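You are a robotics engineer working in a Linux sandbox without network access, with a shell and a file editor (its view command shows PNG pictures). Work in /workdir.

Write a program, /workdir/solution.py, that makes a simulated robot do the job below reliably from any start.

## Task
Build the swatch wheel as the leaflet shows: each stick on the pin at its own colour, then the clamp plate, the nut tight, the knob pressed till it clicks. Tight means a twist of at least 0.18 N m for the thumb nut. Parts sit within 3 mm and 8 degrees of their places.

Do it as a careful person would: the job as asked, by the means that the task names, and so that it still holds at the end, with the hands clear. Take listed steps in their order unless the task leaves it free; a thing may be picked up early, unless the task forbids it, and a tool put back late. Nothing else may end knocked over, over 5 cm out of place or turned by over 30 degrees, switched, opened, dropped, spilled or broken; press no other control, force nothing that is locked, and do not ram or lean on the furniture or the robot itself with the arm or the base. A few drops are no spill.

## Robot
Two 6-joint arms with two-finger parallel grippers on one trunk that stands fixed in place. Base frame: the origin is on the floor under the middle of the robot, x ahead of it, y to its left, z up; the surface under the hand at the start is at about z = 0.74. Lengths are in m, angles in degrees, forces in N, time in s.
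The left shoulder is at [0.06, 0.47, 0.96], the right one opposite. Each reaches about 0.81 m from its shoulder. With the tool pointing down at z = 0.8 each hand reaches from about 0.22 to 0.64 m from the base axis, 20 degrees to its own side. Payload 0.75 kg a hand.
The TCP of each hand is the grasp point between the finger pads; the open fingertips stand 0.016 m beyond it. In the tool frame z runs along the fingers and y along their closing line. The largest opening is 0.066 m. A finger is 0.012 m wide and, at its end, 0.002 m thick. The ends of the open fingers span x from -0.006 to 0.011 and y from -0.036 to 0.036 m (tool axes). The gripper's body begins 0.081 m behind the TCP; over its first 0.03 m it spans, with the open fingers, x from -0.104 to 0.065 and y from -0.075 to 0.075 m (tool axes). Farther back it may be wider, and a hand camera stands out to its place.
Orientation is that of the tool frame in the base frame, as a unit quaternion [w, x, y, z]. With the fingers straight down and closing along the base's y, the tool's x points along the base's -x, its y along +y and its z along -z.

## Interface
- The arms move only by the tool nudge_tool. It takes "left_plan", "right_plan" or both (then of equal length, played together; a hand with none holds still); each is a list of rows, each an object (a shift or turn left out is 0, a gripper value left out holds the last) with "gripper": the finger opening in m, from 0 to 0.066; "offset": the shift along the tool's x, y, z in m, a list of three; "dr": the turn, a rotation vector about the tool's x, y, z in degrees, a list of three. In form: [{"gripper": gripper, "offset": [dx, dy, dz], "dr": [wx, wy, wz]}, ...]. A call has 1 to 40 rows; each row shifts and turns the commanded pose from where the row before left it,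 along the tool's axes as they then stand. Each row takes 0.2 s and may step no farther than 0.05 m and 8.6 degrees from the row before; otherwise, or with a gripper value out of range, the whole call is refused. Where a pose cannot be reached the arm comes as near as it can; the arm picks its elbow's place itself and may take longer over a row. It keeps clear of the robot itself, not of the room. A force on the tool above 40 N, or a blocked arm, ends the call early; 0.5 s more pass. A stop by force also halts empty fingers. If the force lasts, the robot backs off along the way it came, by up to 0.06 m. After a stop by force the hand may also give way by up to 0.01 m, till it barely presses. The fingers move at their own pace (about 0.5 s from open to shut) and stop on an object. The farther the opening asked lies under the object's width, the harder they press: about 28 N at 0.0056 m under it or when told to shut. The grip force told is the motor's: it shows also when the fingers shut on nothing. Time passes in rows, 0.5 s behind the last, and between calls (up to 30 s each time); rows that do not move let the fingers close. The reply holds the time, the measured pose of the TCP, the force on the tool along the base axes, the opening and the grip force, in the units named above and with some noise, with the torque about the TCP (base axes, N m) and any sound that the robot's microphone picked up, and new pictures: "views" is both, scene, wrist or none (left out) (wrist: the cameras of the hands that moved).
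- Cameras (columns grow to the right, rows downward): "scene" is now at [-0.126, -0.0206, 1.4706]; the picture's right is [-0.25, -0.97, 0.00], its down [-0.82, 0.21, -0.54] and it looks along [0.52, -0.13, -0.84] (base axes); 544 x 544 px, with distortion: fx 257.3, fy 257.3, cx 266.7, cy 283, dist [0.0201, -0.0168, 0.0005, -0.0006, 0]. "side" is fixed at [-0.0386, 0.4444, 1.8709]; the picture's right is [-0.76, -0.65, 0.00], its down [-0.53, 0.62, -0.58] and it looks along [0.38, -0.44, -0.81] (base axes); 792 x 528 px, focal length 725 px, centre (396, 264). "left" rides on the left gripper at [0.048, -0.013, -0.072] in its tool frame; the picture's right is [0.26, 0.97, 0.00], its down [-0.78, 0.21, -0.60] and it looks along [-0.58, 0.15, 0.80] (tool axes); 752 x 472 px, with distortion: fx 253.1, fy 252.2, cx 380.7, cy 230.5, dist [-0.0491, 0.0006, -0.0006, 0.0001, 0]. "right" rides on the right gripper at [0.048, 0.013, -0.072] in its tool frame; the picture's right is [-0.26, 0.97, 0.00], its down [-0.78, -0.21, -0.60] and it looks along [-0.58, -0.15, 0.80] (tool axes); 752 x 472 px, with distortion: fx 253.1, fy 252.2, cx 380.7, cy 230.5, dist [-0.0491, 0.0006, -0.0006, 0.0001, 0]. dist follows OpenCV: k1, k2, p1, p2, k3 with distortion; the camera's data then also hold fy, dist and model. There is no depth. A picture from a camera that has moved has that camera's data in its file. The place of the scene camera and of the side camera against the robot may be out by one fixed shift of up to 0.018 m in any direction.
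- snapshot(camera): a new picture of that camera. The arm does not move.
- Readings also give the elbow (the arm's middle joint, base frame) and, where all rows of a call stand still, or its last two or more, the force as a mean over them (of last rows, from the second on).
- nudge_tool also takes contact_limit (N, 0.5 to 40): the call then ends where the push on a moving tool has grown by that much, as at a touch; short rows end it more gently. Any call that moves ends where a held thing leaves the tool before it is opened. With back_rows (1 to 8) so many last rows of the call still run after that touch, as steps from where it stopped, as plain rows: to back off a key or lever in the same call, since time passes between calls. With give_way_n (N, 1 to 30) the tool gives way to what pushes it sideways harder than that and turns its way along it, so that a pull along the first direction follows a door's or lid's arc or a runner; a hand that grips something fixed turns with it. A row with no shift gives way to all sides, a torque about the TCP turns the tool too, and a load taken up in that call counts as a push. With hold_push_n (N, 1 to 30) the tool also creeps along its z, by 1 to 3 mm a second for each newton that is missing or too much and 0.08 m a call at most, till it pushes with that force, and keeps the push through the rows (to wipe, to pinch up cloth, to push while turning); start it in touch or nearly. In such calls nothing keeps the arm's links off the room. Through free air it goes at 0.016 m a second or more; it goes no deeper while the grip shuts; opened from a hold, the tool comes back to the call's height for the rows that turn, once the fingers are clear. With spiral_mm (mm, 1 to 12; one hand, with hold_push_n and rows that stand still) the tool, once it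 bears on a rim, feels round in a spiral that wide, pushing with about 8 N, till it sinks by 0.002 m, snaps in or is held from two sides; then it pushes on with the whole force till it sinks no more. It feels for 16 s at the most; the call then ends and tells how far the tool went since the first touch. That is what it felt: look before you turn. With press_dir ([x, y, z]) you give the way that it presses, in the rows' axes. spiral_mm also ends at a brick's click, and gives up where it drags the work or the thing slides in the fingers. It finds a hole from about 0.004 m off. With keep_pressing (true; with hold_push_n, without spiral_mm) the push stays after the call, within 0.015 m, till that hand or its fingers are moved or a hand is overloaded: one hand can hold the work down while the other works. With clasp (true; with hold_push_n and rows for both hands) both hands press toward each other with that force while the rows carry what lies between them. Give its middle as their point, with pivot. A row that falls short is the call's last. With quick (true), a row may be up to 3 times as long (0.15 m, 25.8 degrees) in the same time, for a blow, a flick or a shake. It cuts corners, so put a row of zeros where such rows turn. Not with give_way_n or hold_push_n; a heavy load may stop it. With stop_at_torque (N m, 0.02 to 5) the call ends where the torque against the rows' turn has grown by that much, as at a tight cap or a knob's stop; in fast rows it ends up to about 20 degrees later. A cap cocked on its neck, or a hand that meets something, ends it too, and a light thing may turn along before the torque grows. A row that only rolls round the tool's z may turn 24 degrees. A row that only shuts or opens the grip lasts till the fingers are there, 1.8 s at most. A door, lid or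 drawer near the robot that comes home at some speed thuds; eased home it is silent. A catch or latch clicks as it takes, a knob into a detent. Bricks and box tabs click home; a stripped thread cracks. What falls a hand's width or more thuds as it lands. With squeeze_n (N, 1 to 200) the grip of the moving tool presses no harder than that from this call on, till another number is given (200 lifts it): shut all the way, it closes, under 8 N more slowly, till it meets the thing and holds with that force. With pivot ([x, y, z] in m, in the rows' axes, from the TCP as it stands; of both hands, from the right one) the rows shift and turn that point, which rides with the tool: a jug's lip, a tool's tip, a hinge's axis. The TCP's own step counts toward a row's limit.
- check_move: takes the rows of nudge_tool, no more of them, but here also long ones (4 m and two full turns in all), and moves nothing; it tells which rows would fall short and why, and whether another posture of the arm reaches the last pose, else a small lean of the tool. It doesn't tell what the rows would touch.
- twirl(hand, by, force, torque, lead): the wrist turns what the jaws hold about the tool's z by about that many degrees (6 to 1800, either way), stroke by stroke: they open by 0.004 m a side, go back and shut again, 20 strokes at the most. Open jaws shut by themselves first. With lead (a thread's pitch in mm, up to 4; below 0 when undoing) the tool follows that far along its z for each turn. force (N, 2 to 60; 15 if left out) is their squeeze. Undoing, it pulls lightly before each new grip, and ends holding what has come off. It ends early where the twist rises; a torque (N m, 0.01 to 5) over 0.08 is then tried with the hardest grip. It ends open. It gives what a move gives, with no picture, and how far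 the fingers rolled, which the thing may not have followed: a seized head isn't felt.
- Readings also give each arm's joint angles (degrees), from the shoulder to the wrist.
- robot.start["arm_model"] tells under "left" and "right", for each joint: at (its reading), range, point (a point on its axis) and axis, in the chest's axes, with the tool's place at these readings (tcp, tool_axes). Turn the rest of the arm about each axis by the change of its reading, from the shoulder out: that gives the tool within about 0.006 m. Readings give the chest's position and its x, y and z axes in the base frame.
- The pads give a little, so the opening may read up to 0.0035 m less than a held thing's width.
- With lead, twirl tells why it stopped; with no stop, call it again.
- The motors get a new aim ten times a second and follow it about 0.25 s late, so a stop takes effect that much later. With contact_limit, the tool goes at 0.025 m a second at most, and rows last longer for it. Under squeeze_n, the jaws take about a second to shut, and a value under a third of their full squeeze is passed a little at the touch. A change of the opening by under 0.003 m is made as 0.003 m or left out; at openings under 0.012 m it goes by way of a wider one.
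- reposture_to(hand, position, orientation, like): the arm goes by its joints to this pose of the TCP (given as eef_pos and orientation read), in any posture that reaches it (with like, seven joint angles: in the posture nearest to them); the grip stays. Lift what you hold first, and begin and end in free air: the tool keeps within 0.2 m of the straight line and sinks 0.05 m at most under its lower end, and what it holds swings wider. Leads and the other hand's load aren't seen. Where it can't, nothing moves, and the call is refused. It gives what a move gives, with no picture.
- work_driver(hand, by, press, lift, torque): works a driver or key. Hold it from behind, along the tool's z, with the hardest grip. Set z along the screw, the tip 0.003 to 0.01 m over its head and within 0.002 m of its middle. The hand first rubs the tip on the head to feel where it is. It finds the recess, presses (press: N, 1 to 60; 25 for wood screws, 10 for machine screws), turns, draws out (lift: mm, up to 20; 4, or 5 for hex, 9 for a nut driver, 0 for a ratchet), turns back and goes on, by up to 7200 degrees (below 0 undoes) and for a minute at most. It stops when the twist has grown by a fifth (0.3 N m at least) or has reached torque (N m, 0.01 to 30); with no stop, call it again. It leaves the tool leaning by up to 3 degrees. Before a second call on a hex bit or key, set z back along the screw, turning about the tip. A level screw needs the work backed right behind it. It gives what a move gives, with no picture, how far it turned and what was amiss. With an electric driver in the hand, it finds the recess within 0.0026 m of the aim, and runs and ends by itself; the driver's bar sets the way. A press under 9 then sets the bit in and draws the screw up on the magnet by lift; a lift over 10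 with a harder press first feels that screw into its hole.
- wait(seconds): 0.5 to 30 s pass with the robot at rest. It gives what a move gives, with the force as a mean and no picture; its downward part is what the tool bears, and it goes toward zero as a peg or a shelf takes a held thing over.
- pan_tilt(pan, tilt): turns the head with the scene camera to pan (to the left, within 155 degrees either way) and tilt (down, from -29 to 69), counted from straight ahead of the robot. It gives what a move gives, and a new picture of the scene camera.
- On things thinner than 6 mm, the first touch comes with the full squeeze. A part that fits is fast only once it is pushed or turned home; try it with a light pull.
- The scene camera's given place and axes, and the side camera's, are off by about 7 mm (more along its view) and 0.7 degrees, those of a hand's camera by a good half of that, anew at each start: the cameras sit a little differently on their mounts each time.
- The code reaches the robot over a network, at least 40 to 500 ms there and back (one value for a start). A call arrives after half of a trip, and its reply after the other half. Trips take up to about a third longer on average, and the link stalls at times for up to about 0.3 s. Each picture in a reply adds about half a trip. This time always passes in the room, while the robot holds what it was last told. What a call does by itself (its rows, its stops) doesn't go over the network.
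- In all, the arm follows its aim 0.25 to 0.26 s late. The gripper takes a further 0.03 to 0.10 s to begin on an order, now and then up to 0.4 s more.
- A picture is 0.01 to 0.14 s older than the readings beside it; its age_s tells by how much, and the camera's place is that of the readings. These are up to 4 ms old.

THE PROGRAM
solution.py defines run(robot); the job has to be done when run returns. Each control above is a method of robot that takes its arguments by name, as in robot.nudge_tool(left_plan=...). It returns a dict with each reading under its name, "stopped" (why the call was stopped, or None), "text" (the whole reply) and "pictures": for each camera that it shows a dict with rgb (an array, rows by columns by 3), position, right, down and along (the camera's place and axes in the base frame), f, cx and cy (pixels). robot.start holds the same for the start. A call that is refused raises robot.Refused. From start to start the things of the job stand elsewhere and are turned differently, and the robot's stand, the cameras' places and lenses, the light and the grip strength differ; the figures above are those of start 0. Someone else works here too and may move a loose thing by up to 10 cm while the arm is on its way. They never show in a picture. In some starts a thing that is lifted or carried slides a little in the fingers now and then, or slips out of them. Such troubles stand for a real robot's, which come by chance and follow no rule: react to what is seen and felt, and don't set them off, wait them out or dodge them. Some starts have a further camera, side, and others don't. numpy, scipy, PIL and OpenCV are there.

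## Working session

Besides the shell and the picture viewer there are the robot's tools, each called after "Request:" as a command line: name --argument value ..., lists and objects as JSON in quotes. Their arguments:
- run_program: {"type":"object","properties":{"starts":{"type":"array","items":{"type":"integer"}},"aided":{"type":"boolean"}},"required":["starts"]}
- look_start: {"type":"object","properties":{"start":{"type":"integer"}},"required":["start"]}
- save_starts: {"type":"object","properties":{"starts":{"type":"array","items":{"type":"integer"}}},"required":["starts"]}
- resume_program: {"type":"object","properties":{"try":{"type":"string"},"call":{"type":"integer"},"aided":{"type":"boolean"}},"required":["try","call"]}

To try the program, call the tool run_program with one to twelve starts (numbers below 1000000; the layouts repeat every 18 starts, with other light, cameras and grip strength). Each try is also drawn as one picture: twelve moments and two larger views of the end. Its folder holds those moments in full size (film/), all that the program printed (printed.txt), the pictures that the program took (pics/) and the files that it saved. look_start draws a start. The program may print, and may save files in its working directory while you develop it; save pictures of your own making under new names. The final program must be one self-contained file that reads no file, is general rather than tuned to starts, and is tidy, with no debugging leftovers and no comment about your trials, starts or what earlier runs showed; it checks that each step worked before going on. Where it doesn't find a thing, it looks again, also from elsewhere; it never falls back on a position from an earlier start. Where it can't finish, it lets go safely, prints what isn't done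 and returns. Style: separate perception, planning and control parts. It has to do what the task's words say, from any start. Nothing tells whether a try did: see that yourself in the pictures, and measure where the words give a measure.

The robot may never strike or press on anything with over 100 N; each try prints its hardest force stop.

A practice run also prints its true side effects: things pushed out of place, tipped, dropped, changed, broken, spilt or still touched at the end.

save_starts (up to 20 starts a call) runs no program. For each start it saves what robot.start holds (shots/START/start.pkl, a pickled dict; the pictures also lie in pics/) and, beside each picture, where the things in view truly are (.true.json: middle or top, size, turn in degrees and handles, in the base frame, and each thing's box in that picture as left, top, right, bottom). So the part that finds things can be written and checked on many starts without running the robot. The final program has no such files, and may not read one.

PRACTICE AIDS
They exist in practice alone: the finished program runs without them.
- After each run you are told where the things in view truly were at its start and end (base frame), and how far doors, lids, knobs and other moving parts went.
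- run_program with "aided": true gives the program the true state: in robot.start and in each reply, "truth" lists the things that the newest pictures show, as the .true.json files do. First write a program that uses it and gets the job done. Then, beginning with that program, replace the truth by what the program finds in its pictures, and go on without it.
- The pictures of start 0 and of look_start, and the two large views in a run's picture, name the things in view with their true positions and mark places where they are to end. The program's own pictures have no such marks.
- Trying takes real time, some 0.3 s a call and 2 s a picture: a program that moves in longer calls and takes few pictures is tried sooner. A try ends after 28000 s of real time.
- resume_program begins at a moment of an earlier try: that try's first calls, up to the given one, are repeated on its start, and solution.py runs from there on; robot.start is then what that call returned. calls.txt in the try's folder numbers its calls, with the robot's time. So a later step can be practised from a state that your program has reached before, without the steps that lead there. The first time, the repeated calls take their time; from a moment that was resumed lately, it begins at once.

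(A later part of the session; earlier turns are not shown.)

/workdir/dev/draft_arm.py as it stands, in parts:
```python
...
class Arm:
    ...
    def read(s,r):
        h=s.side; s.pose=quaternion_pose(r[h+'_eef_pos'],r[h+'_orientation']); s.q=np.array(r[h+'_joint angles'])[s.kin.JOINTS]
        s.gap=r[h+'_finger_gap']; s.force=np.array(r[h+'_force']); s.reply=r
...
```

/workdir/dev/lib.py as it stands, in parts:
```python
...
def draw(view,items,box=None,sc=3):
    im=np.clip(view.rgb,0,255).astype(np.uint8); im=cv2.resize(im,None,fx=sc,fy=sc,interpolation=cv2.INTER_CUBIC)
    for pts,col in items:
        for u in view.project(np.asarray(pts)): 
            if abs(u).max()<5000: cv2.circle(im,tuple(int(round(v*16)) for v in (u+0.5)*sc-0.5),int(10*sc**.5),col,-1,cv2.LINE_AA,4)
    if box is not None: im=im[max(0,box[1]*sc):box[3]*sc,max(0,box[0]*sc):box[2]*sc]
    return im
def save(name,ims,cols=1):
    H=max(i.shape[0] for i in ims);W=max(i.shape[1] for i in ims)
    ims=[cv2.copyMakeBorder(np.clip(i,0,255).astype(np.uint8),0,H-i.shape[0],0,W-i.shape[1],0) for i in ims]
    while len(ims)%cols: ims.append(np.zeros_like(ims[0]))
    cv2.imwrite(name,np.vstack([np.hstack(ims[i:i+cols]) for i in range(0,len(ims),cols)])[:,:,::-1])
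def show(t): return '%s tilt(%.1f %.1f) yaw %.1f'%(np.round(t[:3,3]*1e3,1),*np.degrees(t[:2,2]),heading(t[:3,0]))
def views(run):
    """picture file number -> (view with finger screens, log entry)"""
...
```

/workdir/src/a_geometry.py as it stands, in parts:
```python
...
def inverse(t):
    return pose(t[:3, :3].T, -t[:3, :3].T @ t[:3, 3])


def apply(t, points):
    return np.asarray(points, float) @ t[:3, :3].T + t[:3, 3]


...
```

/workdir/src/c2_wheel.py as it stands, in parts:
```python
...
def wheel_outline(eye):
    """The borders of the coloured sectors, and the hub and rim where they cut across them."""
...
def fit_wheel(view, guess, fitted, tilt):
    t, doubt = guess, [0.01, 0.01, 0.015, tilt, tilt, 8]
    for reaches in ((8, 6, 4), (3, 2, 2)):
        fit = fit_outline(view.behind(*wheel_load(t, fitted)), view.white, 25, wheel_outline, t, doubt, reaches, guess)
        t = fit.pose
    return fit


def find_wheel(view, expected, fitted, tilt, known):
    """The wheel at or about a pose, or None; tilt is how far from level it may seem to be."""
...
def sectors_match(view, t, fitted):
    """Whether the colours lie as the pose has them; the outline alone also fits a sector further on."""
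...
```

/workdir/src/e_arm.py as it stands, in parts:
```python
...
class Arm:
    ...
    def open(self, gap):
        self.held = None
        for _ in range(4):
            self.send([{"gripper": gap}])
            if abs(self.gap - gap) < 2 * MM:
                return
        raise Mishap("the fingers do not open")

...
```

```bash
cd /workdir && head -60 runs/020_start1/printed.txt | cut -c1-200
```

```text
  [1 1] r 1 [ 355.2 -220.2 1050.7] e [ 0.  -0.   0.  -0.   0.2  0.1] q [40  6 85  0 90 40] F [4.8, 3.2, 2.6] g 66.0 0 tw -0.00
  [2 3] r repost [ 332.4 -329.2  865.6] e None q [ 28   3 127   0  49 -62] F [7.9, 4.7, -1.4] g 66.0 0 tw -0.05
  [3] picture
  [4 5] r repost [ 351.3 -458.8  900.1] e None q [  2  -4 128   0  56   2] F [9.0, 0.2, -2.1] g 66.0 0 tw 0.04
  [5 6] l 1 [381.5 170.9 969.1] e [-0.   0.  -0.  -0.   0.  -0.1] q [43 18 84  0 79 43] F [1.6, -3.0, 1.4] g 66.0 0 tw 0.01
  [6 8] l repost [332.4 328.5 866. ] e None q [ 28   3 127   0  49 -63] F [8.2, -5.0, -1.2] g 66.0 0 tw 0.02
  [7] picture
  [8 10] l repost [352.  458.2 900.6] e None q [  2  -4 127   0  56   2] F [9.1, -1.3, -2.2] g 66.0 0 tw -0.08
# locate_wheel
  [9 13] l repost [527.3  35.8 908.3] e None q [43 47 49  0 60 -1] F [-14.9, 14.3, -1.6] g 66.0 0 tw 0.05
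  [10] picture
    find_wheel False -> [579.5  35.8 782.8] tilt(3.3 4.4) yaw -177.6 s0.94 n297
  [11 16] l repost [352.5 459.1 900.6] e None q [ -2  -4 128   7  56  -6] F [9.4, -0.5, -0.6] g 66.0 0 tw -0.00
  [12 18] r repost [ 492.5 -238.   893.5] e None q [28 31 77  0 72  0] F [-10.8, -6.6, -2.0] g 66.0 0 tw -0.04
  [13] picture
    find red [ 485. -240.  750.] -> [ 533.2 -252.5  753.7] tilt(0.1 -0.0) yaw -177.2 s0.87 n66
    find yellow [ 485. -240.  750.] -> [ 530.3 -181.7  757.4] tilt(-0.2 -0.0) yaw -177.6 s0.91 n69
    find teal [ 485. -240.  750.] -> [ 536.3 -322.6  749.3] tilt(0.4 0.1) yaw -177.3 s0.88 n67
    find purple [ 485. -240.  750.] -> [ 531.7 -217.3  755.6] tilt(-0.2 0.0) yaw -177.4 s0.91 n69
    find brown [ 485. -240.  750.] -> [ 534.9 -287.7  751.1] tilt(0.1 -0.1) yaw -177.2 s0.89 n68
    find thumb nut [ 485. -240.  750.] -> [ 619.3 -173.7  748.6] tilt(0.1 -0.3) yaw -0.0 s0.93 n50
  [14] picture
  [15 27] r repost [ 494.5 -398.9  894.5] e None q [ 9 21 93  0 65  0] F [11.6, 2.3, -1.1] g 66.0 0 tw 0.09
  [16] picture
  [17 31] r repost [ 352.4 -459.4  900.8] e None q [  2  -4 127   0  56   2] F [8.1, 0.8, -0.7] g 66.0 0 tw -0.01
  [18 33] l repost [491.8 179.8 894.2] e None q [32 37 67  6 76 -4] F [-13.7, 9.4, -1.4] g 66.0 0 tw -0.02
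  [19] picture
    find orange [485. 180. 750.] -> [532.9 299.5 753. ] tilt(-1.8 1.6) yaw -176.5 s0.91 n69
    find green [485. 180. 750.] -> [537.4 227.9 756.5] tilt(-0.3 -0.0) yaw -175.8 s0.87 n66
    find blue [485. 180. 786.] -> [526.  320.  774.5] tilt(-0.5 1.1) yaw -176.0 s0.66 n50
    find pink [485. 180. 750.] -> [540.  192.6 757.4] tilt(0.0 -0.0) yaw -175.9 s0.93 n71
    find black [485. 180. 750.] -> [534.7 263.2 755.9] tilt(-0.7 0.3) yaw -175.8 s0.89 n68
# move_wheel [310.    0.  786.4]
  [20 42] l repost [573.9  52.5 873.4] e None q [ 28  54  51  49  55 -73] F [-14.6, 8.7, 1.3] g 66.0 0 tw -0.03
  [21 43] l 3 [588.3  44.1 858.1] e [ 0.2 -0.9 -0.2  0.3 -0.1 -0.2] q [ 29  61  42  47  57 -70] F [-19.9, 10.3, 1.4] g 50.0 0 tw 0.01
  [22] picture
    find_wheel True -> None
# locate_wheel left
  [23 47] l 5 [576.5  53.6 870.1] e [-0.1 -3.1  0.2  0.4 -0.2 -0.2] q [ 28  55  50  48  55 -72] F [19.9, -10.3, -4.0] g 50.0 0 tw -0.01
  [24 49] l repost [552.6  78.  908.6] e None q [37 44 54  7 58 -4] F [16.2, -11.2, -0.8] g 50.0 0 tw -0.01
  [25] picture
    find_wheel False -> [588.9  45.  789.2] tilt(-0.2 0.1) yaw -177.1 s0.96 n304
# move_wheel [310.    0.  788.9]
  [26 53] l repost [577.2  52.4 873.4] e None q [ 28  55  50  49  55 -73] F [-17.3, 8.2, 1.3] g 50.0 0 tw -0.04
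  [27 55] l 3 [588.3  44.2 860.5] e [ 0.1 -0.2 -1.5  0.1  0.6  0.5] q [ 29  60  42  47  56 -70] F [-18.4, 9.8, 1.6] g 50.0 0 tw -0.00
  [28] picture
    find_wheel True -> None
# locate_wheel left
  [29 58] l 5 [575.   53.8 870.5] e [-0.2 -2.8 -0.4  0.3 -0.1  0.1] q [ 28  54  51  48  54 -73] F [18.0, -10.5, -3.7] g 50.0 0 tw -0.05
  [30 60] l repost [553.2  78.3 911.3] e None q [37 44 54  7 58 -4] F [10.6, -6.3, -2.6] g 50.0 0 tw 0.01
  [31] picture
    find_wheel False -> [588.9  44.5 789.6] tilt(-0.2 0.1) yaw -177.2 s0.96 n305
# move_wheel [310.    0.  789.4]
  [32 66] l repost [576.   51.9 874.2] e None q [ 28  55  51  49  54 -74] F [-14.4, 7.0, 2.3] g 50.0 0 tw -0.03
  [33 68] l 3 [589.6  42.3 862.6] e [ 0.1 -1.   0.4  0.4 -0.4 -0.6] q [ 29  61  40  47  57 -70] F [-19.4, 11.0, 1.4] g 50.0 0 tw 0.01
  [34] picture
    find_wheel True -> None
# locate_wheel left
  [35 71] l 5 [577.1  51.6 868.8] e [-0.1 -3.2  0.1  0.2 -0.2 -0.2] q [ 28  56  49  49  55 -73] F [19.9, -11.1, -3.1] g 50.0 0 tw -0.01
  [36 73] l repost [553.   78.1 911.1] e None q [37 44 55  7 57 -4] F [15.7, -12.2, -0.1] g 50.0 0 tw 0.05
```

```bash
cd /workdir && cat dev/lib.py dev/w10.py dev/lg.sh dev/v1.py; ls runs/020_start1/pics | head -20
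```

```text
import glob,json,pickle,time,sys,os
for _f in sorted(glob.glob('/workdir/src/[a-d]*.py')): exec(compile(open(_f).read(),_f,'exec'))
np.set_printoptions(precision=4, suppress=True, linewidth=170)
def load(path):
    d=json.load(open(path[:-4]+'.json')); d['rgb']=cv2.imread(path)[:,:,::-1].copy(); return d
def shot(i): return pickle.load(open(f'/workdir/shots/{i}/start.pkl','rb'))
def tool_of(r,h): return quaternion_pose(r[h+'_eef_pos'],r[h+'_orientation'])
def draw(view,items,box=None,sc=3):
    im=np.clip(view.rgb,0,255).astype(np.uint8); im=cv2.resize(im,None,fx=sc,fy=sc,interpolation=cv2.INTER_CUBIC)
    for pts,col in items:
        for u in view.project(np.asarray(pts)): 
            if abs(u).max()<5000: cv2.circle(im,tuple(int(round(v*16)) for v in (u+0.5)*sc-0.5),int(10*sc**.5),col,-1,cv2.LINE_AA,4)
    if box is not None: im=im[max(0,box[1]*sc):box[3]*sc,max(0,box[0]*sc):box[2]*sc]
    return im
def save(name,ims,cols=1):
    H=max(i.shape[0] for i in ims);W=max(i.shape[1] for i in ims)
    ims=[cv2.copyMakeBorder(np.clip(i,0,255).astype(np.uint8),0,H-i.shape[0],0,W-i.shape[1],0) for i in ims]
    while len(ims)%cols: ims.append(np.zeros_like(ims[0]))
    cv2.imwrite(name,np.vstack([np.hstack(ims[i:i+cols]) for i in range(0,len(ims),cols)])[:,:,::-1])
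def show(t): return '%s tilt(%.1f %.1f) yaw %.1f'%(np.round(t[:3,3]*1e3,1),*np.degrees(t[:2,2]),heading(t[:3,0]))
def views(run):
    """picture file number -> (view with finger screens, log entry)"""
    L=[e for e in pickle.load(open(run+'/log.pkl','rb')) if e['name']=='snapshot']
    F=[f for f in sorted(glob.glob(run+'/pics/*.png'),key=lambda f:int(os.path.basename(f).split('_')[0])) if not os.path.basename(f).startswith('000')]
    class D(dict):
        def __missing__(s,k):
            f,e=s.src[k]; v=View(load(f),e['pose']@e['mount'],e['gain']).behind(*(apply(e['pose'],x) for x in finger_solids(e['gap']))); v.e=e; s[k]=v; return v
    F=F[-len(L):]
    d=D(); d.src={int(os.path.basename(f).split('_')[0]):(f,e) for f,e in zip(F,L)}; return d
exec(open('/workdir/dev/lib.py').read())
run=sys.argv[1]; V=views(run); ims=[]
for k,(f,e) in V.src.items():
    if e['n'] in map(int,sys.argv[2:]):
        im=draw(V[k],[],None,1); cv2.putText(im,'n%d'%e['n'],(4,14),0,0.5,(255,255,0),1); ims.append(im); print(e['n'],e['gain'])
save('v/a.png',ims,2)
#!/bin/bash
# lg.sh RUN from to : compact log lines between call numbers
awk -v a=$2 -v b=$3 '{ if (match($0,/^  \[[0-9]+/)) n=substr($0,4,RLENGTH-3)+0; if (n>=a && n<=b) print }' /workdir/runs/$1/printed.txt | sed 's/ e \[[^]]*\]//; s/ e None//; s/  */ /g; s/\[ /[/g' | cut -c1-${4:-170}
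import pickle,sys,numpy as np
# v1.py RUN lo hi : true poses of sticks/parts near the wheel in each picture, in the wheel frame
L=pickle.load(open(sys.argv[1]+'/log.pkl','rb'))
lo,hi=int(sys.argv[2]),int(sys.argv[3])
last=None
for e in L:
    T=e['r'].get('truth',[])
    if not T or not lo<=e['n']<=hi: continue
    w=[t for t in T if 'wheel' in t['name']]
    if not w: continue
    w=w[0]; out=[]
    for t in T:
        d=np.array(t['centre'])-w['centre']
        if t is not w and np.hypot(*d[:2])<0.2 and 'board' not in t['name']:
            out.append('%s(r%.0f a%.0f z%.0f y%.0f t%.0f)'%(t['name'].split()[-1],np.hypot(*d[:2])*1e3,np.degrees(np.arctan2(d[1],d[0])),t['centre'][2]*1e3,t['yaw'],t['tilt']))
    s='%s y%.0f t%.0f '%(w['centre'],w['yaw'],w['tilt'])+' '.join(out)
    if s!=last: print(e['n'],s)
    last=s
000_left.json
000_left.png
000_right.json
000_right.png
000_scene.json
000_scene.png
000_side.json
000_side.png
003_right.json
003_right.png
008_left.json
008_left.png
012_left.json
012_left.png
016_right.json
016_right.png
017_right.json
017_right.png
020_right.json
020_right.png
```

```bash
cd /workdir && python3 dev/w10.py runs/020_start1 22 25 && cp v/a.png v/b.png && grep -n -m6 -B3 "find_wheel True -> None" runs/020_start3/printed.txt | cut -c1-150 | head -12
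```

```text
22 [0.9429 0.9097 0.8795]
25 [0.9429 0.9097 0.8795]
46-  [31 57] r repost [567.5 -53.2 874.4] e None q [ 29  53  52  47  56 -70] F [-12.3, -7.0, 2.4] g 66.0 0 tw 0.02
47-  [32 58] r 3 [578.3 -43.9 855.8] e [-0.  -0.  -1.6  0.3  0.6  0.1] q [ 29  59  44  46  57 -69] F [-16.2, -9.1, 2.0] g 50.0 0 tw -0.04
48-  [33] picture
49:    find_wheel True -> None
--
56-  [37 68] r repost [569.2 -50.2 874.3] e None q [ 29  55  50  48  57 -71] F [-13.4, -7.6, 2.0] g 50.0 0 tw 0.02
57-  [38 70] r 3 [581.8 -42.4 857.9] e [ 0.3 -0.4 -1.  -0.1  0.1  0.3] q [ 29  61  41  46  58 -68] F [-16.5, -10.0, 1.8] g 50.0 0 tw 0.03
58-  [39] picture
59:    find_wheel True -> None
--
66-  [43 80] r repost [570.7 -49.  874.8] e None q [ 29  55  49  47  57 -71] F [-13.7, -7.0, 0.7] g 50.0 0 tw 0.00
67-  [44 82] r 3 [582.8 -39.9 858.6] e [ 0.2 -1.1  0.2  0.2 -0.3 -0.1] q [ 29  61  39  46  59 -68] F [-17.5, -9.8, 0.9] g 50.0 0 tw -0.01
```

View /workdir/v/b.png

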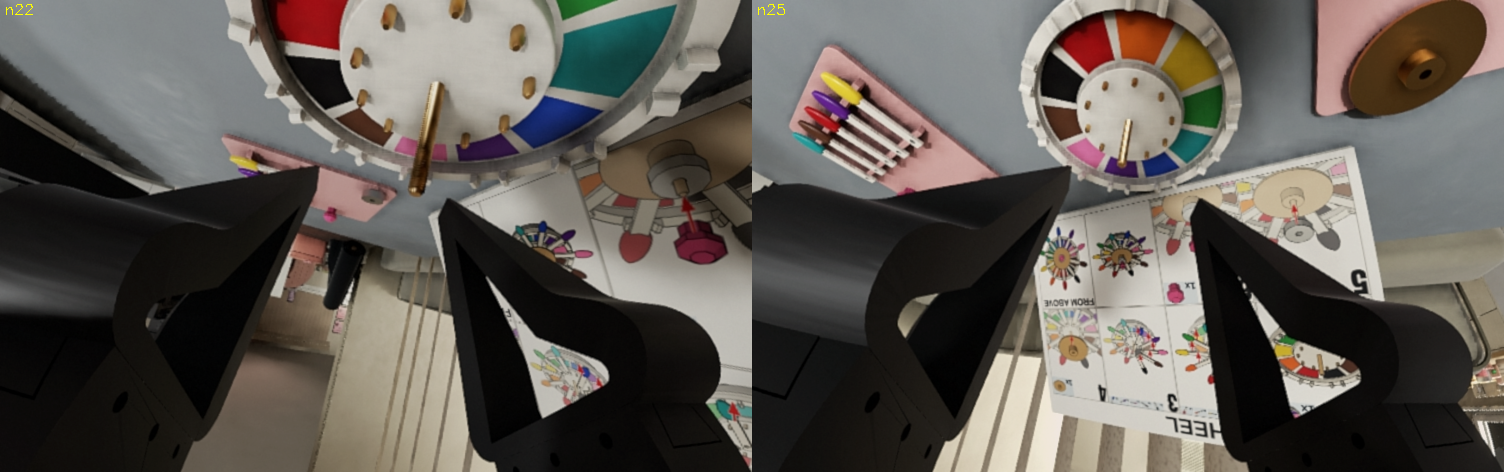

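```bash
cd /workdir && cat > dev/x1.py <<'E'
exec(open('/workdir/dev/lib.py').read())
run=sys.argv[1]; V=views(run)
for k,(f,e) in V.src.items():
    if e['n'] in map(int,sys.argv[2:]):
        v=V[k]; w=e['wheel']; print(e['n'],'wheel',show(w),'pose',show(e['pose']),'skew',e['skew'])
        print([ (t['centre'],t['yaw']) for t in e['r']['truth'] if 'wheel' in t['name']])
        for tilt in (0.15,1,5):
            fit=fit_wheel(v,w,e['fitted'],tilt); print(tilt,show(fit.pose),fit.support,fit.count,sectors_match(v,fit.pose,e['fitted']))
            r=find_wheel(v,w,e['fitted'],tilt,True); print('   find',r and (show(r.pose),r.support,r.count))
        o=wheel_outline(apply(inverse(w),v.eye))
        save('v/a.png',[draw(v,[(apply(w,o[0]),(255,255,0)),(apply(fit.pose,o[0]),(0,255,255))],(200,0,752,240),2)])
E
python3 dev/x1.py runs/020_start3 33 39;python3 dev/x1.py runs/020_start1 22 28
```

```text
33 wheel [579.2 -45.5 783.4] tilt(0.0 -0.0) yaw -73.0 pose [578.3 -43.9 855.8] tilt(6.8 38.8) yaw -99.7 skew [-5.9725 -1.4857  0.    ]
[([0.575, -0.033, 0.784], -161.0), ([0.805, 0.0, 0.873], -90.0)]
0.15 [582.1 -44.7 783.4] tilt(0.0 -0.0) yaw -69.9 0.08045977011494253 14 True
   find None
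1 [582.  -45.5 784.2] tilt(-0.1 0.0) yaw -69.8 0.07471264367816093 13 True
   find None
5 [582.5 -40.  781. ] tilt(0.2 3.1) yaw -71.6 0.05555555555555555 10 True
   find None
39 wheel [580.7 -42.4 785.2] tilt(0.0 -0.0) yaw -73.0 pose [581.8 -42.4 857.9] tilt(6.2 39.1) yaw -99.2 skew [-6.0505 -1.3896  0.    ]
[([0.575, -0.033, 0.784], -161.0), ([0.805, 0.0, 0.873], -90.0)]
0.15 [580.3 -46.9 788.4] tilt(-0.0 -0.0) yaw -68.7 0.075 12 True
   find None
1 [579.5 -47.2 787.9] tilt(-0.3 -0.0) yaw -69.6 0.08176100628930817 13 True
   find ('[587.2 -41.3 797.4] tilt(-1.9 -1.2) yaw -72.4', 0.949238578680203, 187)
5 [579.6 -49.6 788. ] tilt(1.0 -5.0) yaw -68.6 0.08024691358024691 13 True
   find ('[587.2 -41.3 797.3] tilt(-1.9 -1.2) yaw -72.4', 0.949238578680203, 187)
22 wheel [586.8  45.3 786.4] tilt(0.0 -0.0) yaw -177.4 pose [588.3  44.1 858.1] tilt(6.4 -39.0) yaw 99.5 skew [5.4727 0.5193 0.    ]
[([0.586, 0.042, 0.784], 93.0), ([0.806, 0.009, 0.873], -88.0)]
0.15 [587.5  41.4 785.5] tilt(0.0 0.0) yaw -175.9 0.0425531914893617 8 True
   find None
1 [587.7  41.7 785.6] tilt(0.1 -0.0) yaw -176.0 0.042328042328042326 8 True
   find ('[599.3  49.5 799.9] tilt(-3.1 0.9) yaw -175.5', 0.9170731707317074, 188)
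5 [588.6  44.6 788.1] tilt(-3.7 2.4) yaw -177.7 0.05291005291005291 10 True
   find ('[599.3  49.4 799.8] tilt(-3.1 1.0) yaw -175.5', 0.9174757281553398, 189)
28 wheel [588.4  45.3 788.9] tilt(0.0 -0.0) yaw -177.1 pose [588.3  44.2 860.5] tilt(6.5 -39.0) yaw 99.2 skew [5.4335 0.7879 0.    ]
[([0.586, 0.042, 0.784], 93.0), ([0.806, 0.009, 0.873], -88.0)]
0.15 [589.6  47.3 790.5] tilt(-0.0 -0.0) yaw -179.8 0.043243243243243246 8 True
   find None
1 [590.4  44.3 787.5] tilt(0.0 0.3) yaw -179.3 0.0427807486631016 8 True
   find ('[599.3  49.7 799.6] tilt(-2.8 0.8) yaw -175.5', 0.9207920792079208, 186)
5 [593.5  35.5 779.4] tilt(-0.8 5.9) yaw -177.2 0.08040201005025126 16 True
   find ('[599.3  49.7 799.5] tilt(-2.9 0.8) yaw -175.5', 0.9158415841584159, 185)
```

```bash
cd /workdir && sed -n 632,690p runs/020_start2/printed.txt | sed 's/ e \[[^]]*\]//; s/ e None//; s/  */ /g; s/\[ /[/g' | cut -c1-170; echo ......; sed -n 770,890p runs/020_start2/printed.txt | sed 's/ e \[[^]]*\]//; s/ e None//; s/  */ /g; s/\[ /[/g; s/stops so far.*//' | cut -c1-150
```

```text
# thread_post left
 [410 696] l 7 [299.5 12. 862. ] q [61 38 71 3 71 -2] F [2.4, -1.4, 4.4] g 19.6 33 tw -0.03
 [411] picture
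 held_pose clamp plate -> [-0.1 0.2 25.5] tilt(-0.6 -1.5) yaw 168.9
 find_wheel True -> [298.9 11.3 782.6] tilt(-0.0 0.0) yaw -31.4 s0.85 n106
 offset left -> [0.4 -0. 7.9]
 [412 699] l 7 [297.9 13.1 857.6] q [61 39 71 3 71 -2] F [0.3, 0.6, 2.4] g 19.6 33 tw -0.04
 [413 701] l 7 [298.7 12.4 859.6] q [61 38 71 3 71 -2] F [1.1, -0.8, 2.6] g 19.6 33 tw -0.05
 [414 702] l 2 [298.1 12.2 858.2] q [61 38 71 3 70 -2] F [2.2, -2.0, 3.3] g 19.6 33 tw -0.02
 [415 704] l 2 [297.7 12.2 855.5] q [61 39 71 3 70 -2] F [2.3, -2.3, 2.8] g 19.6 33 tw -0.06
 [416 705] l 2 [297.7 12.1 854.1] q [62 39 71 3 70 -2] F [-2.1, 4.6, 3.4] g 19.6 33 tw -0.01
 [417 706] l 2 [298.2 12.1 851.4] q [61 39 71 3 70 -2] F [-1.0, 0.8, 2.9] g 19.6 33 tw 0.02
 [418 708] l 2 [298.5 11.7 849.4] q [61 39 71 3 69 -2] F [0.9, -1.9, 2.1] g 19.6 33 tw -0.01
 [419] picture
 held_pose clamp plate -> [-0.1 0.3 25.5] tilt(-0.1 -0.6) yaw 168.9
 find_wheel True -> [299.1 11.5 782.9] tilt(-0.0 -0.0) yaw -31.2 s0.83 n103
 offset left -> [-0.7 -0.3 -5. ]
 [420 709] l 2 [298.2 12. 846.6] q [61 39 72 3 69 -2] F [1.0, -1.6, 3.3] g 19.6 33 tw -0.00
 [421 710] l 2 [298.2 11.9 844.8] q [61 39 72 3 69 -2] F [1.7, -1.6, 3.2] g 19.6 33 tw -0.03
 [422 712] l 4 [298.3 11.9 836.2] q [61 40 72 3 67 -2] F [1.4, -1.6, 3.4] g 19.6 33 tw 0.01
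 [423 713] l 2 [298.5 11.5 833.8] q [61 40 72 3 67 -2] F [2.6, -1.4, 3.5] g 19.6 33 tw 0.03
 [424 715] l 4 [298.3 12. 824.9] q [61 41 73 3 66 -2] F [1.9, -0.5, 4.5] g 19.6 33 tw 0.02
 [425 716] l 2 [298.4 11.9 821.9] q [61 41 73 3 65 -2] F [1.1, -1.3, 3.2] g 19.6 33 tw 0.01
 [426 718] l 3 [298.5 12.3 814.6] q [61 42 73 3 65 -2] F [1.4, 0.0, 3.2] g 19.6 33 tw -0.02
 [427 719] l 2 [298.4 11.9 812.7] q [61 42 73 3 64 -2] F [1.9, -2.1, 4.7] g 19.6 33 tw 0.01
 [428 720] l 2 [298.5 11.7 812.7] q [61 42 74 3 64 -2] F [1.7, -1.0, 5.4] g 19.6 33 tw 0.01
 [429 721] l 1 [299.1 11.5 812.1] q [61 42 74 3 64 -2] F [0.4, -2.6, 0.4] g 30.7 0 tw 0.05 stops so far: 1, the hardest at 40 N stopped in row 1 (left hand): the force on
Trying again: stopped in row 1 (left hand): the force on the tool passed its limit at 40 N (the readings are from after the stop); the commanded pose is now the measured 
# recover
 [430 722] l 1 [299.1 11.5 812.1] q [61 42 74 3 64 -2] F [0.7, -2.4, 0.4] g 38.5 0 tw 0.04 stops so far: 1, the hardest at 40 N
 [431 724] l 5 [300.5 9.7 853.5] q [61 38 72 3 68 -2] F [-0.4, 0.0, -7.0] g 38.5 0 tw -0.01 stops so far: 1, the hardest at 40 N
# put_on_post clamp plate
 [432] picture
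 find_wheel True -> [299.1 11.4 782.8] tilt(-0.0 -0.0) yaw -31.3 s0.89 n159
 height_on_post clamp plate -> 0.004889759352277978
# put_on_post thumb nut
# take right thumb nut
 [433 727] l 4 [301.9 8.6 886.1] q [61 36 70 2 72 -2] F [0.3, 0.2, -5.9] g 38.5 0 tw -0.03 stops so far: 1, the hardest at 40 N
 [434 729] l repost [352.3 460.1 900.3] q [1 -4 127 1 57 0] F [9.7, 0.2, -1.7] g 38.5 0 tw 0.01 stops so far: 1, the hardest at 40 N
 [435 732] r repost [622. -134.6 872.3] q [32 53 45 -3 58 1] F [-18.5, -12.1, -2.1] g 65.9 0 tw -0.01 stops so far: 1, the hardest at 40 N
 [436 734] r 7 [622.7 -135. 808.2] q [32 57 49 -4 49 2] F [4.9, 2.7, 4.4] g 65.9 0 tw 0.08 stops so far: 1, the hardest at 40 N
 [437] picture
 find thumb nut [627.7 -130.4 747.6] -> [619.1 -126.6 746.9] tilt(0.4 0.3) yaw 0.0 s1.00 n54
 [438 737] r 7 [614.6 -131. 785.3] q [32 60 46 -3 52 2] F [2.4, 0.2, 3.8] g 50.7 0 tw 0.07 stops so far: 1, the hardest at 40 N
 [439 739] r 7 [614.5 -130.1 783.2] q [32 60 47 -4 51 2] F [6.6, 3.3, 3.4] g 50.7 0 tw 0.05 stops so far: 1, the hardest at 40 N
 [440 741] r 5 [614.4 -128.7 772. ] q [32 62 46 -3 50 2] F [-2.5, -1.5, 3.2] g 50.7 0 tw 0.07 stops so far: 1, the hardest at 40 N
 [441 743] r 3 [612.3 -129.6 764.9] q [32 62 47 -3 50 2] F [-10.1, -7.5, 4.0] g 50.7 0 tw 0.03 stops so far: 1, the hardest at 40 N
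 [442 744] r 1 [612.8 -128.8 764.8] q [32 62 46 -3 50 2] F [-2.9, -1.8, 2.8] g 26.3 33 tw 0.03 stops so far: 1, the hardest at 40 N
 [443 746] r 4 [610.2 -129.4 786.6] q [33 60 46 -3 53 2] F [-1.6, -0.9, -5.6] g 26.3 32 tw 0.01 stops so far: 1, the hardest at 40 N
 [444] picture
 held_pose thumb nut -> [-0.2 -0.3 18.9] tilt(-19.7 0.6) yaw -147.0
 [445 748] r 5 [597.1 -137.1 869.2] q [33 50 50 -3 60 1] F [18.0, 11.0, -3.2] g 26.3 32 tw 0.01 stops so far: 1, the hardest at 40 N
 [446 750] r repost [297.8 6.7 876.6] q [64 28 89 -3 43 2] F [6.5, 12.1, -1.7] g 26.3 33 tw -0.01 stops so far: 1, the hardest at 40 N
 [447] picture
 held_pose thumb nut -> [-0.2 -0.2 19.2] tilt(-19.9 0.3) yaw -146.9
 find_wheel True -> [295.4 15.3 781.6] tilt(0.0 0.0) yaw -27.6 s0.81 n109
# thread_post right
 [448 754] r 8 [292.9 10.9 853.8] q [65 30 90 -4 39 3] F [2.2, 1.0, 4.7] g 25.9 33 tw 0.09 stops so far: 1, the hardest at 40 N
 [449] picture
......
 [513 885] r 14 [296.3 12. 818.4] q [65 46 65 -3 69 -15] F [-0.2, 1.2, 0.9] g 25.9 34 tw -0.26 
 [514 886] r 1 [296.3 12. 818.4] q [65 46 65 -2 69 -17] F [3.2, 5.0, -3.3] g 25.9 33 tw -0.18 
 [515 887] r 2 [296.2 12. 818.4] q [65 46 65 -3 69 -14] F [-3.6, -10.0, -7.0] g 25.9 33 tw 0.19 
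# draw_nut_tight right
 [516 888] r 3 [296.3 12.2 818.5] q [65 46 65 -3 69 -14] F [1.5, 3.0, 0.8] g 25.9 33 tw 0.09 
 [517 890] r 2 [296.3 12.7 818.5] q [65 46 65 -3 69 -9] F [1.3, 0.3, -1.7] g 25.9 33 tw 0.23 
 [518 891] r 2 [296.4 13.4 818.5] q [65 46 65 -2 69 -4] F [3.7, 7.1, -1.4] g 25.9 33 tw 0.28 
 [519 892] r 2 [296.5 13.8 818.4] q [65 46 65 -2 69 0] F [3.8, 6.1, 1.5] g 25.9 33 tw 0.29 
 [520 893] r 2 [296.6 14. 818.1] q [65 46 65 -3 68 6] F [6.5, 10.5, 6.2] g 25.9 33 tw 0.30 
 [521 894] r 2 [295.9 13.5 818.4] q [65 46 65 -2 69 11] F [-6.8, -15.7, -6.5] g 25.9 33 tw 0.16 
 [522 896] r 2 [295.9 13.9 818.4] q [65 46 65 -3 69 15] F [1.1, 2.2, 0.0] g 25.9 33 tw 0.33 
 [523 897] r 2 [296.1 14.1 818.5] q [65 46 65 -3 68 20] F [-1.9, -6.9, -3.4] g 25.9 33 tw 0.34 
 [524 898] r 2 [295. 14. 818.4] q [65 46 65 -2 69 26] F [-3.5, -8.4, -2.6] g 25.9 33 tw 0.27 
 [525 900] r 3 [294.5 12.9 818.7] q [65 46 65 -2 69 27] F [-5.5, -14.4, -9.9] g 25.9 33 tw 0.04 
 [526 901] r 1 [295.1 15.1 820.8] q [65 46 65 -2 69 27] F [-2.9, -7.0, -3.6] g 37.7 0 tw 0.00 
 [527 902] r 5 [296.2 18. 869.2] q [65 42 62 -2 75 25] F [-0.8, -1.7, -6.9] g 37.7 0 tw 0.01 
 [528 904] r 1 [296. 18.2 869.7] q [65 42 62 -2 74 25] F [1.1, 3.2, -5.0] g 65.9 0 tw 0.01 
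 [529] picture
 find_wheel True -> [294.1 11.7 780.4] tilt(-0.0 0.1) yaw -52.3 s0.89 n186
 height_on_post thumb nut -> 0.024766243679602118
# fit_knob
# take right gem knob
 [530 908] r repost [603.3 -284.8 873. ] q [20 52 42 -3 85 1] F [-20.2, -6.9, -1.6] g 65.9 0 tw -0.04 
 [531 910] r 8 [603.8 -285.5 811.3] q [20 55 48 -3 76 1] F [5.8, 1.8, 4.3] g 65.9 0 tw 0.04 
 [532] picture
 find gem knob [603.3 -284. 748.2] -> [599.6 -281.5 742. ] tilt(-0.3 0.4) yaw 0.0 s0.97 n35
 [533 913] r 7 [598.1 -282.5 781.4] q [20 57 51 -3 71 2] F [3.7, 0.0, 3.2] g 50.0 0 tw 0.03 
 [534 915] r 7 [598.7 -281.5 782.5] q [20 57 51 -2 71 2] F [5.6, 1.8, 3.0] g 50.0 0 tw 0.03 
 [535 917] r 5 [598.4 -281.6 771.1] q [20 58 52 -2 70 2] F [-0.2, -0.7, 4.4] g 50.0 0 tw 0.08 
 [536 919] r 3 [598.6 -281.6 766.4] q [20 58 52 -2 70 2] F [2.8, 1.0, 2.8] g 50.0 0 tw 0.07 
 [537 920] r 1 [598.6 -281.6 766.2] q [20 58 52 -2 70 2] F [-5.4, -2.6, 4.1] g 22.6 33 tw 0.03 
 [538 922] r 4 [597.2 -281.7 791.6] q [20 56 51 -2 73 1] F [-2.9, -1.6, -4.8] g 22.6 33 tw -0.00 
 [539] picture
 held_pose gem knob -> [-3.8 -0.3 28.1] tilt(-7.0 0.7) yaw -160.7
 [540 927] r 4 [595.9 -281.9 869.9] q [20 51 45 -2 85 1] F [-2.2, -0.5, -5.9] g 22.6 33 tw 0.01 
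 [541 929] r repost [289.9 6.5 873.6] q [65 35 75 -2 63 1] F [6.7, 15.1, -1.2] g 22.6 33 tw -0.01 
 [542] picture
 held_pose gem knob -> [-3.6 -1.9 27.3] tilt(-6.7 1.1) yaw -160.7
 find_wheel True -> [293.9 12.6 780.2] tilt(-0.0 0.1) yaw -52.1 s0.88 n154
# thread_post right
 [543 935] r 8 [290.4 9.3 860.1] q [65 36 75 -2 61 1] F [1.8, 2.7, 3.7] g 22.6 33 tw 0.04 
 [544] picture
 held_pose gem knob -> [-2.9 -1.5 26.8] tilt(-6.6 2.1) yaw -160.7
 find_wheel True -> [293.7 12.9 780.8] tilt(-0.0 0.0) yaw -52.1 s0.85 n143
 offset right -> [0.3 1.5 7. ]
 [545 941] r 7 [289.6 7.7 858. ] q [65 36 75 -1 61 1] F [2.6, 3.6, 3.7] g 22.6 33 tw 0.08 
 [546 943] r 7 [290. 5.9 857.3] q [64 36 76 0 61 0] F [2.0, 3.9, 3.5] g 22.6 33 tw 0.07 
 [547 945] r 7 [289.8 6.9 859.3] q [64 36 76 -1 61 0] F [1.7, 3.2, 4.6] g 22.6 33 tw 0.06 
 [548 946] r 2 [289.4 6.8 856.9] q [65 36 76 -1 61 0] F [0.3, -1.4, 4.4] g 22.6 33 tw 0.04 
 [549 948] r 2 [289.4 6.8 855.6] q [64 36 76 -1 60 0] F [0.7, 3.0, 4.6] g 22.6 33 tw 0.04 
 [550 949] r 2 [289.1 7. 853.4] q [65 36 76 -1 60 0] F [1.6, 3.5, 4.6] g 22.6 33 tw 0.05 
 [551 950] r 2 [289.2 6.9 851.3] q [65 37 76 -1 60 0] F [0.2, 0.2, 2.9] g 22.6 33 tw 0.06 
 [552 951] r 2 [289.3 7.6 850.3] q [65 37 76 -1 59 0] F [1.2, 2.5, 4.2] g 22.6 33 tw 0.01 
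 [553 952] r 2 [289.5 7.4 848. ] q [64 37 76 -1 59 0] F [0.6, 1.8, 3.1] g 22.6 33 tw 0.05 
 [554] picture
 held_pose gem knob -> [-3.2 -2.1 26.8] tilt(-6.0 2.0) yaw -160.7
 find_wheel True -> [293.4 12.3 780.9] tilt(0.0 0.0) yaw -52.2 s0.82 n124
 offset right -> [-0.1 0.3 -5.1]
 [555 958] r 2 [289.6 7.6 847.7] q [64 37 76 -1 59 0] F [1.5, 1.8, 7.7] g 22.6 33 tw -0.03 
 [556 959] r 2 [289.7 7.6 847.6] q [64 37 76 -1 59 0] F [0.7, 0.3, 11.5] g 22.6 33 tw -0.04 
 [557 960] r 2 [289.8 8. 847.3] q [65 37 76 -1 59 0] F [0.9, -0.3, 14.8] g 22.6 33 tw 0.04 
 [558 961] r 2 [290.6 9.8 847.2] q [64 37 76 -1 58 0] F [1.6, 2.4, 13.4] g 22.6 33 tw 0.03 
 [559 963] r 2 [290.8 10.9 847.1] q [65 37 76 -1 58 0] F [1.8, 2.6, 15.2] g 22.6 33 tw 0.06 
 [560 964] r 2 [291.4 12. 846.8] q [65 37 76 0 58 0] F [0.3, 1.3, 15.6] g 22.6 33 tw 0.00 
 [561 965] r 2 [291.7 12.5 846.7] q [65 37 76 0 57 0] F [0.7, 0.4, 18.9] g 22.6 32 tw 0.05 
 [562 966] r 2 [291.8 13.8 846.7] q [65 37 76 0 57 0] F [1.1, 1.5, 19.1] g 22.6 33 tw 0.02 
 [563 968] r 2 [292.4 15.2 846.2] q [65 37 77 0 56 0] F [1.4, 3.6, 19.5] g 22.6 33 tw 0.05 
 [564 969] r 2 [291.6 13.9 836.9] q [65 38 77 -1 56 1] F [3.6, 5.7, 16.7] g 21.5 30 tw -0.01 
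 [565 970] r 2 [291.7 13.9 836.9] q [65 38 77 -1 56 1] F [1.4, 1.0, 16.2] g 21.5 29 tw -0.03 
 [566 971] r 2 [291.8 14. 836.8] q [65 38 77 -1 55 1] F [1.2, 3.3, 24.4] g 21.5 29 tw 0.01 
 [567 973] r 2 [291.8 14.1 836.8] q [65 38 77 0 55 0] F [0.0, -1.8, 24.6] g 21.5 30 tw -0.03 
 [568 974] r 2 [292. 14.2 835.9] q [65 38 77 0 55 0] F [0.4, 0.0, 27.2] g 21.1 28 tw -0.05 
 [569 975] r 2 [292.5 14.3 835.2] q [64 38 77 0 55 0] F [-3.5, -10.3, 23.8] g 20.7 27 tw -0.01 
 [570 976] r 2 [292.6 14.3 835.2] q [64 38 77 0 55 0] F [-3.1, -7.9, 26.9] g 20.7 28 tw -0.02 
 [571 978] r 1 [292.4 14.2 835.2] q [64 38 77 0 55 0] F [-2.0, 0.1, 1.2] g 20.7 28 tw -0.00 
 [572 979] r 1 [294.2 14.1 835.4] q [64 38 77 0 55 0] F [4.3, 8.7, 0.6] g 33.7 0 tw -0.06 
 [573 981] r 5 [294. 13.7 869.1] q [64 35 75 0 59 0] F [-0.5, -1.7, -7.0] g 33.7 0 tw -0.04 
 [574 982] r 1 [294.1 14.5 871. ] q [64 35 75 0 60 0] F [-1.8, -2.1, -5.6] g 65.9 0 tw -0.02 
 [575] picture
 find_wheel True -> [293.4 12.8 780.4] tilt(0.0 0.0) yaw -52.2 s0.83 n154
 height_on_post gem knob -> None
 [576 984] r repost [306.5 18.3 891.9] q [64 43 56 -3 81 0] F [-8.0, -17.1, -1.5] g 65.9 0 tw -0.02 
 [577] picture
 find_wheel True -> [294.4 12.8 780.7] tilt(-0.0 0.0) yaw -52.5 s0.84 n170
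 height_on_post gem knob -> None
 [578 987] r repost [287.7 25.9 887.9] q [66 44 56 -3 81 -87] F [4.1, 7.6, -4.0] g 65.9 0 tw -0.03 
 [579] picture
 find_wheel True -> [295.2 13.7 779.8] tilt(-0.0 -0.0) yaw -52.5 s0.80 n163
 height_on_post gem knob -> 0.03963187514687594
# press_with_fingertips
 [580 990] r repost [296.6 16.9 872.8] q [65 43 60 -3 77 2] F [7.7, 19.1, -0.7] g 65.9 0 tw -0.01 
 [581 992] r 6 [297.1 16.3 883.7] q [65 42 60 -3 78 1] F [1.0, 4.3, 3.5] g 65.9 0 tw 0.05 
 [582] picture
 find_wheel True -> [294.5 12.4 780.1] tilt(-0.0 0.0) yaw -52.4 s0.85 n179
 [583 994] r 1 [296.5 16.4 883.4] q [65 42 60 -2 78 1] F [0.2, 0.1, 3.0] g 0.0 25 tw 0.00 
 [584 996] r 7 [295.8 15.2 865.9] q [65 43 62 -3 75 2] F [0.0, -0.5, 2.5] g 0.0 25 tw 0.02 
 [585 998] r 3 [295.5 16.5 863.3] q [65 43 62 -3 75 2] F [1.7, 2.4, 3.6] g 0.0 25 tw 0.02 
 [586 999] r 2 [295.8 16.6 860.5] q [65 43 62 -3 74 2] F [1.3, 1.6, 4.6] g 0.0 25 tw 0.01 
 [587 1000] r 2 [295.9 17.1 859.6] q [65 43 62 -2 74 2] F [2.1, 3.8, 8.4] g 0.0 25 tw -0.02 
 [588 1001] r 2 [295.9 17.2 859.6] q [65 43 62 -2 74 2] F [2.0, 1.0, 10.5] g 0.0 25 tw -0.02 
 [589 1002] r 2 [296.1 17.2 859.6] q [65 43 62 -3 74 2] F [3.7, 5.5, 19.9] g 0.0 25 tw 0.02 
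 [590 1004] r 2 [296.2 17.3 859.6] q [65 43 62 -2 74 2] F [2.7, 3.1, 21.1] g 0.0 25 tw 0.03 
 [591 1005] r 2 [296.3 17.3 859.6] q [65 43 62 -3 74 2] F [1.6, 1.4, 22.1] g 0.0 25 tw 0.00 
 [592 1006] r 2 [296.6 17.2 859.9] q [65 43 62 -3 73 2] F [1.6, -1.1, 24.7] g 0.0 26 tw 0.01 
 [593 1007] r 2 [296.7 17.2 859.9] q [65 43 63 -3 73 2] F [1.2, -0.7, 25.2] g 0.0 25 tw 0.00 
 [594 1008] r 2 [296.9 17.3 859.9] q [65 43 63 -3 73 2] F [0.0, -2.4, 29.3] g 0.0 25 tw -0.00 
 [595 1010] r 2 [297.1 17.5 859.6] q [65 43 63 -3 73 2] F [-1.1, -3.0, 30.6] g 0.0 25 tw 0.01 
 [596 1011] r 2 [297.3 17.5 859.7] q [65 43 63 -3 73 2] F [0.1, -4.1, 33.3] g 0.0 25 tw 0.02 
 [597 1012] r 2 [297.6 17.7 859.7] q [65 43 63 -3 72 2] F [-3.9, -11.4, 34.6] g 0.0 25 tw 0.00 
 [598 1013] r 2 [297.5 18.7 859.9] q [65 43 63 -3 73 2] F [-1.2, -3.4, -0.5] g 0.0 0 tw 0.01 heard: snap 
Trying again: stopped in row 2 (right hand): the force on the tool passed its limit at 45 N (the readings are from after the stop); the commanded pose
# recover
 [599 1015] r 1 [297.3 18.4 859.6] q [65 43 63 -3 72 2] F [-2.1, -5.5, 0.0] g 20.0 0 tw -0.01 
# fit_knob
 [600] picture
 find_wheel True -> [294.3 13.1 780.3] tilt(-0.0 0.0) yaw -52.4 s0.86 n154
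 height_on_post gem knob -> 0.03815988731668585
# recover
 [601 1016] r 1 [297.5 18.9 859.6] q [65 43 63 -3 72 2] F [2.8, 7.2, 2.4] g 28.1 0 tw 0.00 
 [602 1018] r 4 [297.8 20.5 884.3] q [65 41 62 -3 74 2] F [-0.7, -1.3, -6.1] g 28.1 0 tw -0.04 
 [603 1020] r repost [353.6 -459.6 901.5] q [4 -5 127 -3 55 6] F [10.4, 1.4, -1.4] g 28.1 0 tw 0.01 
```

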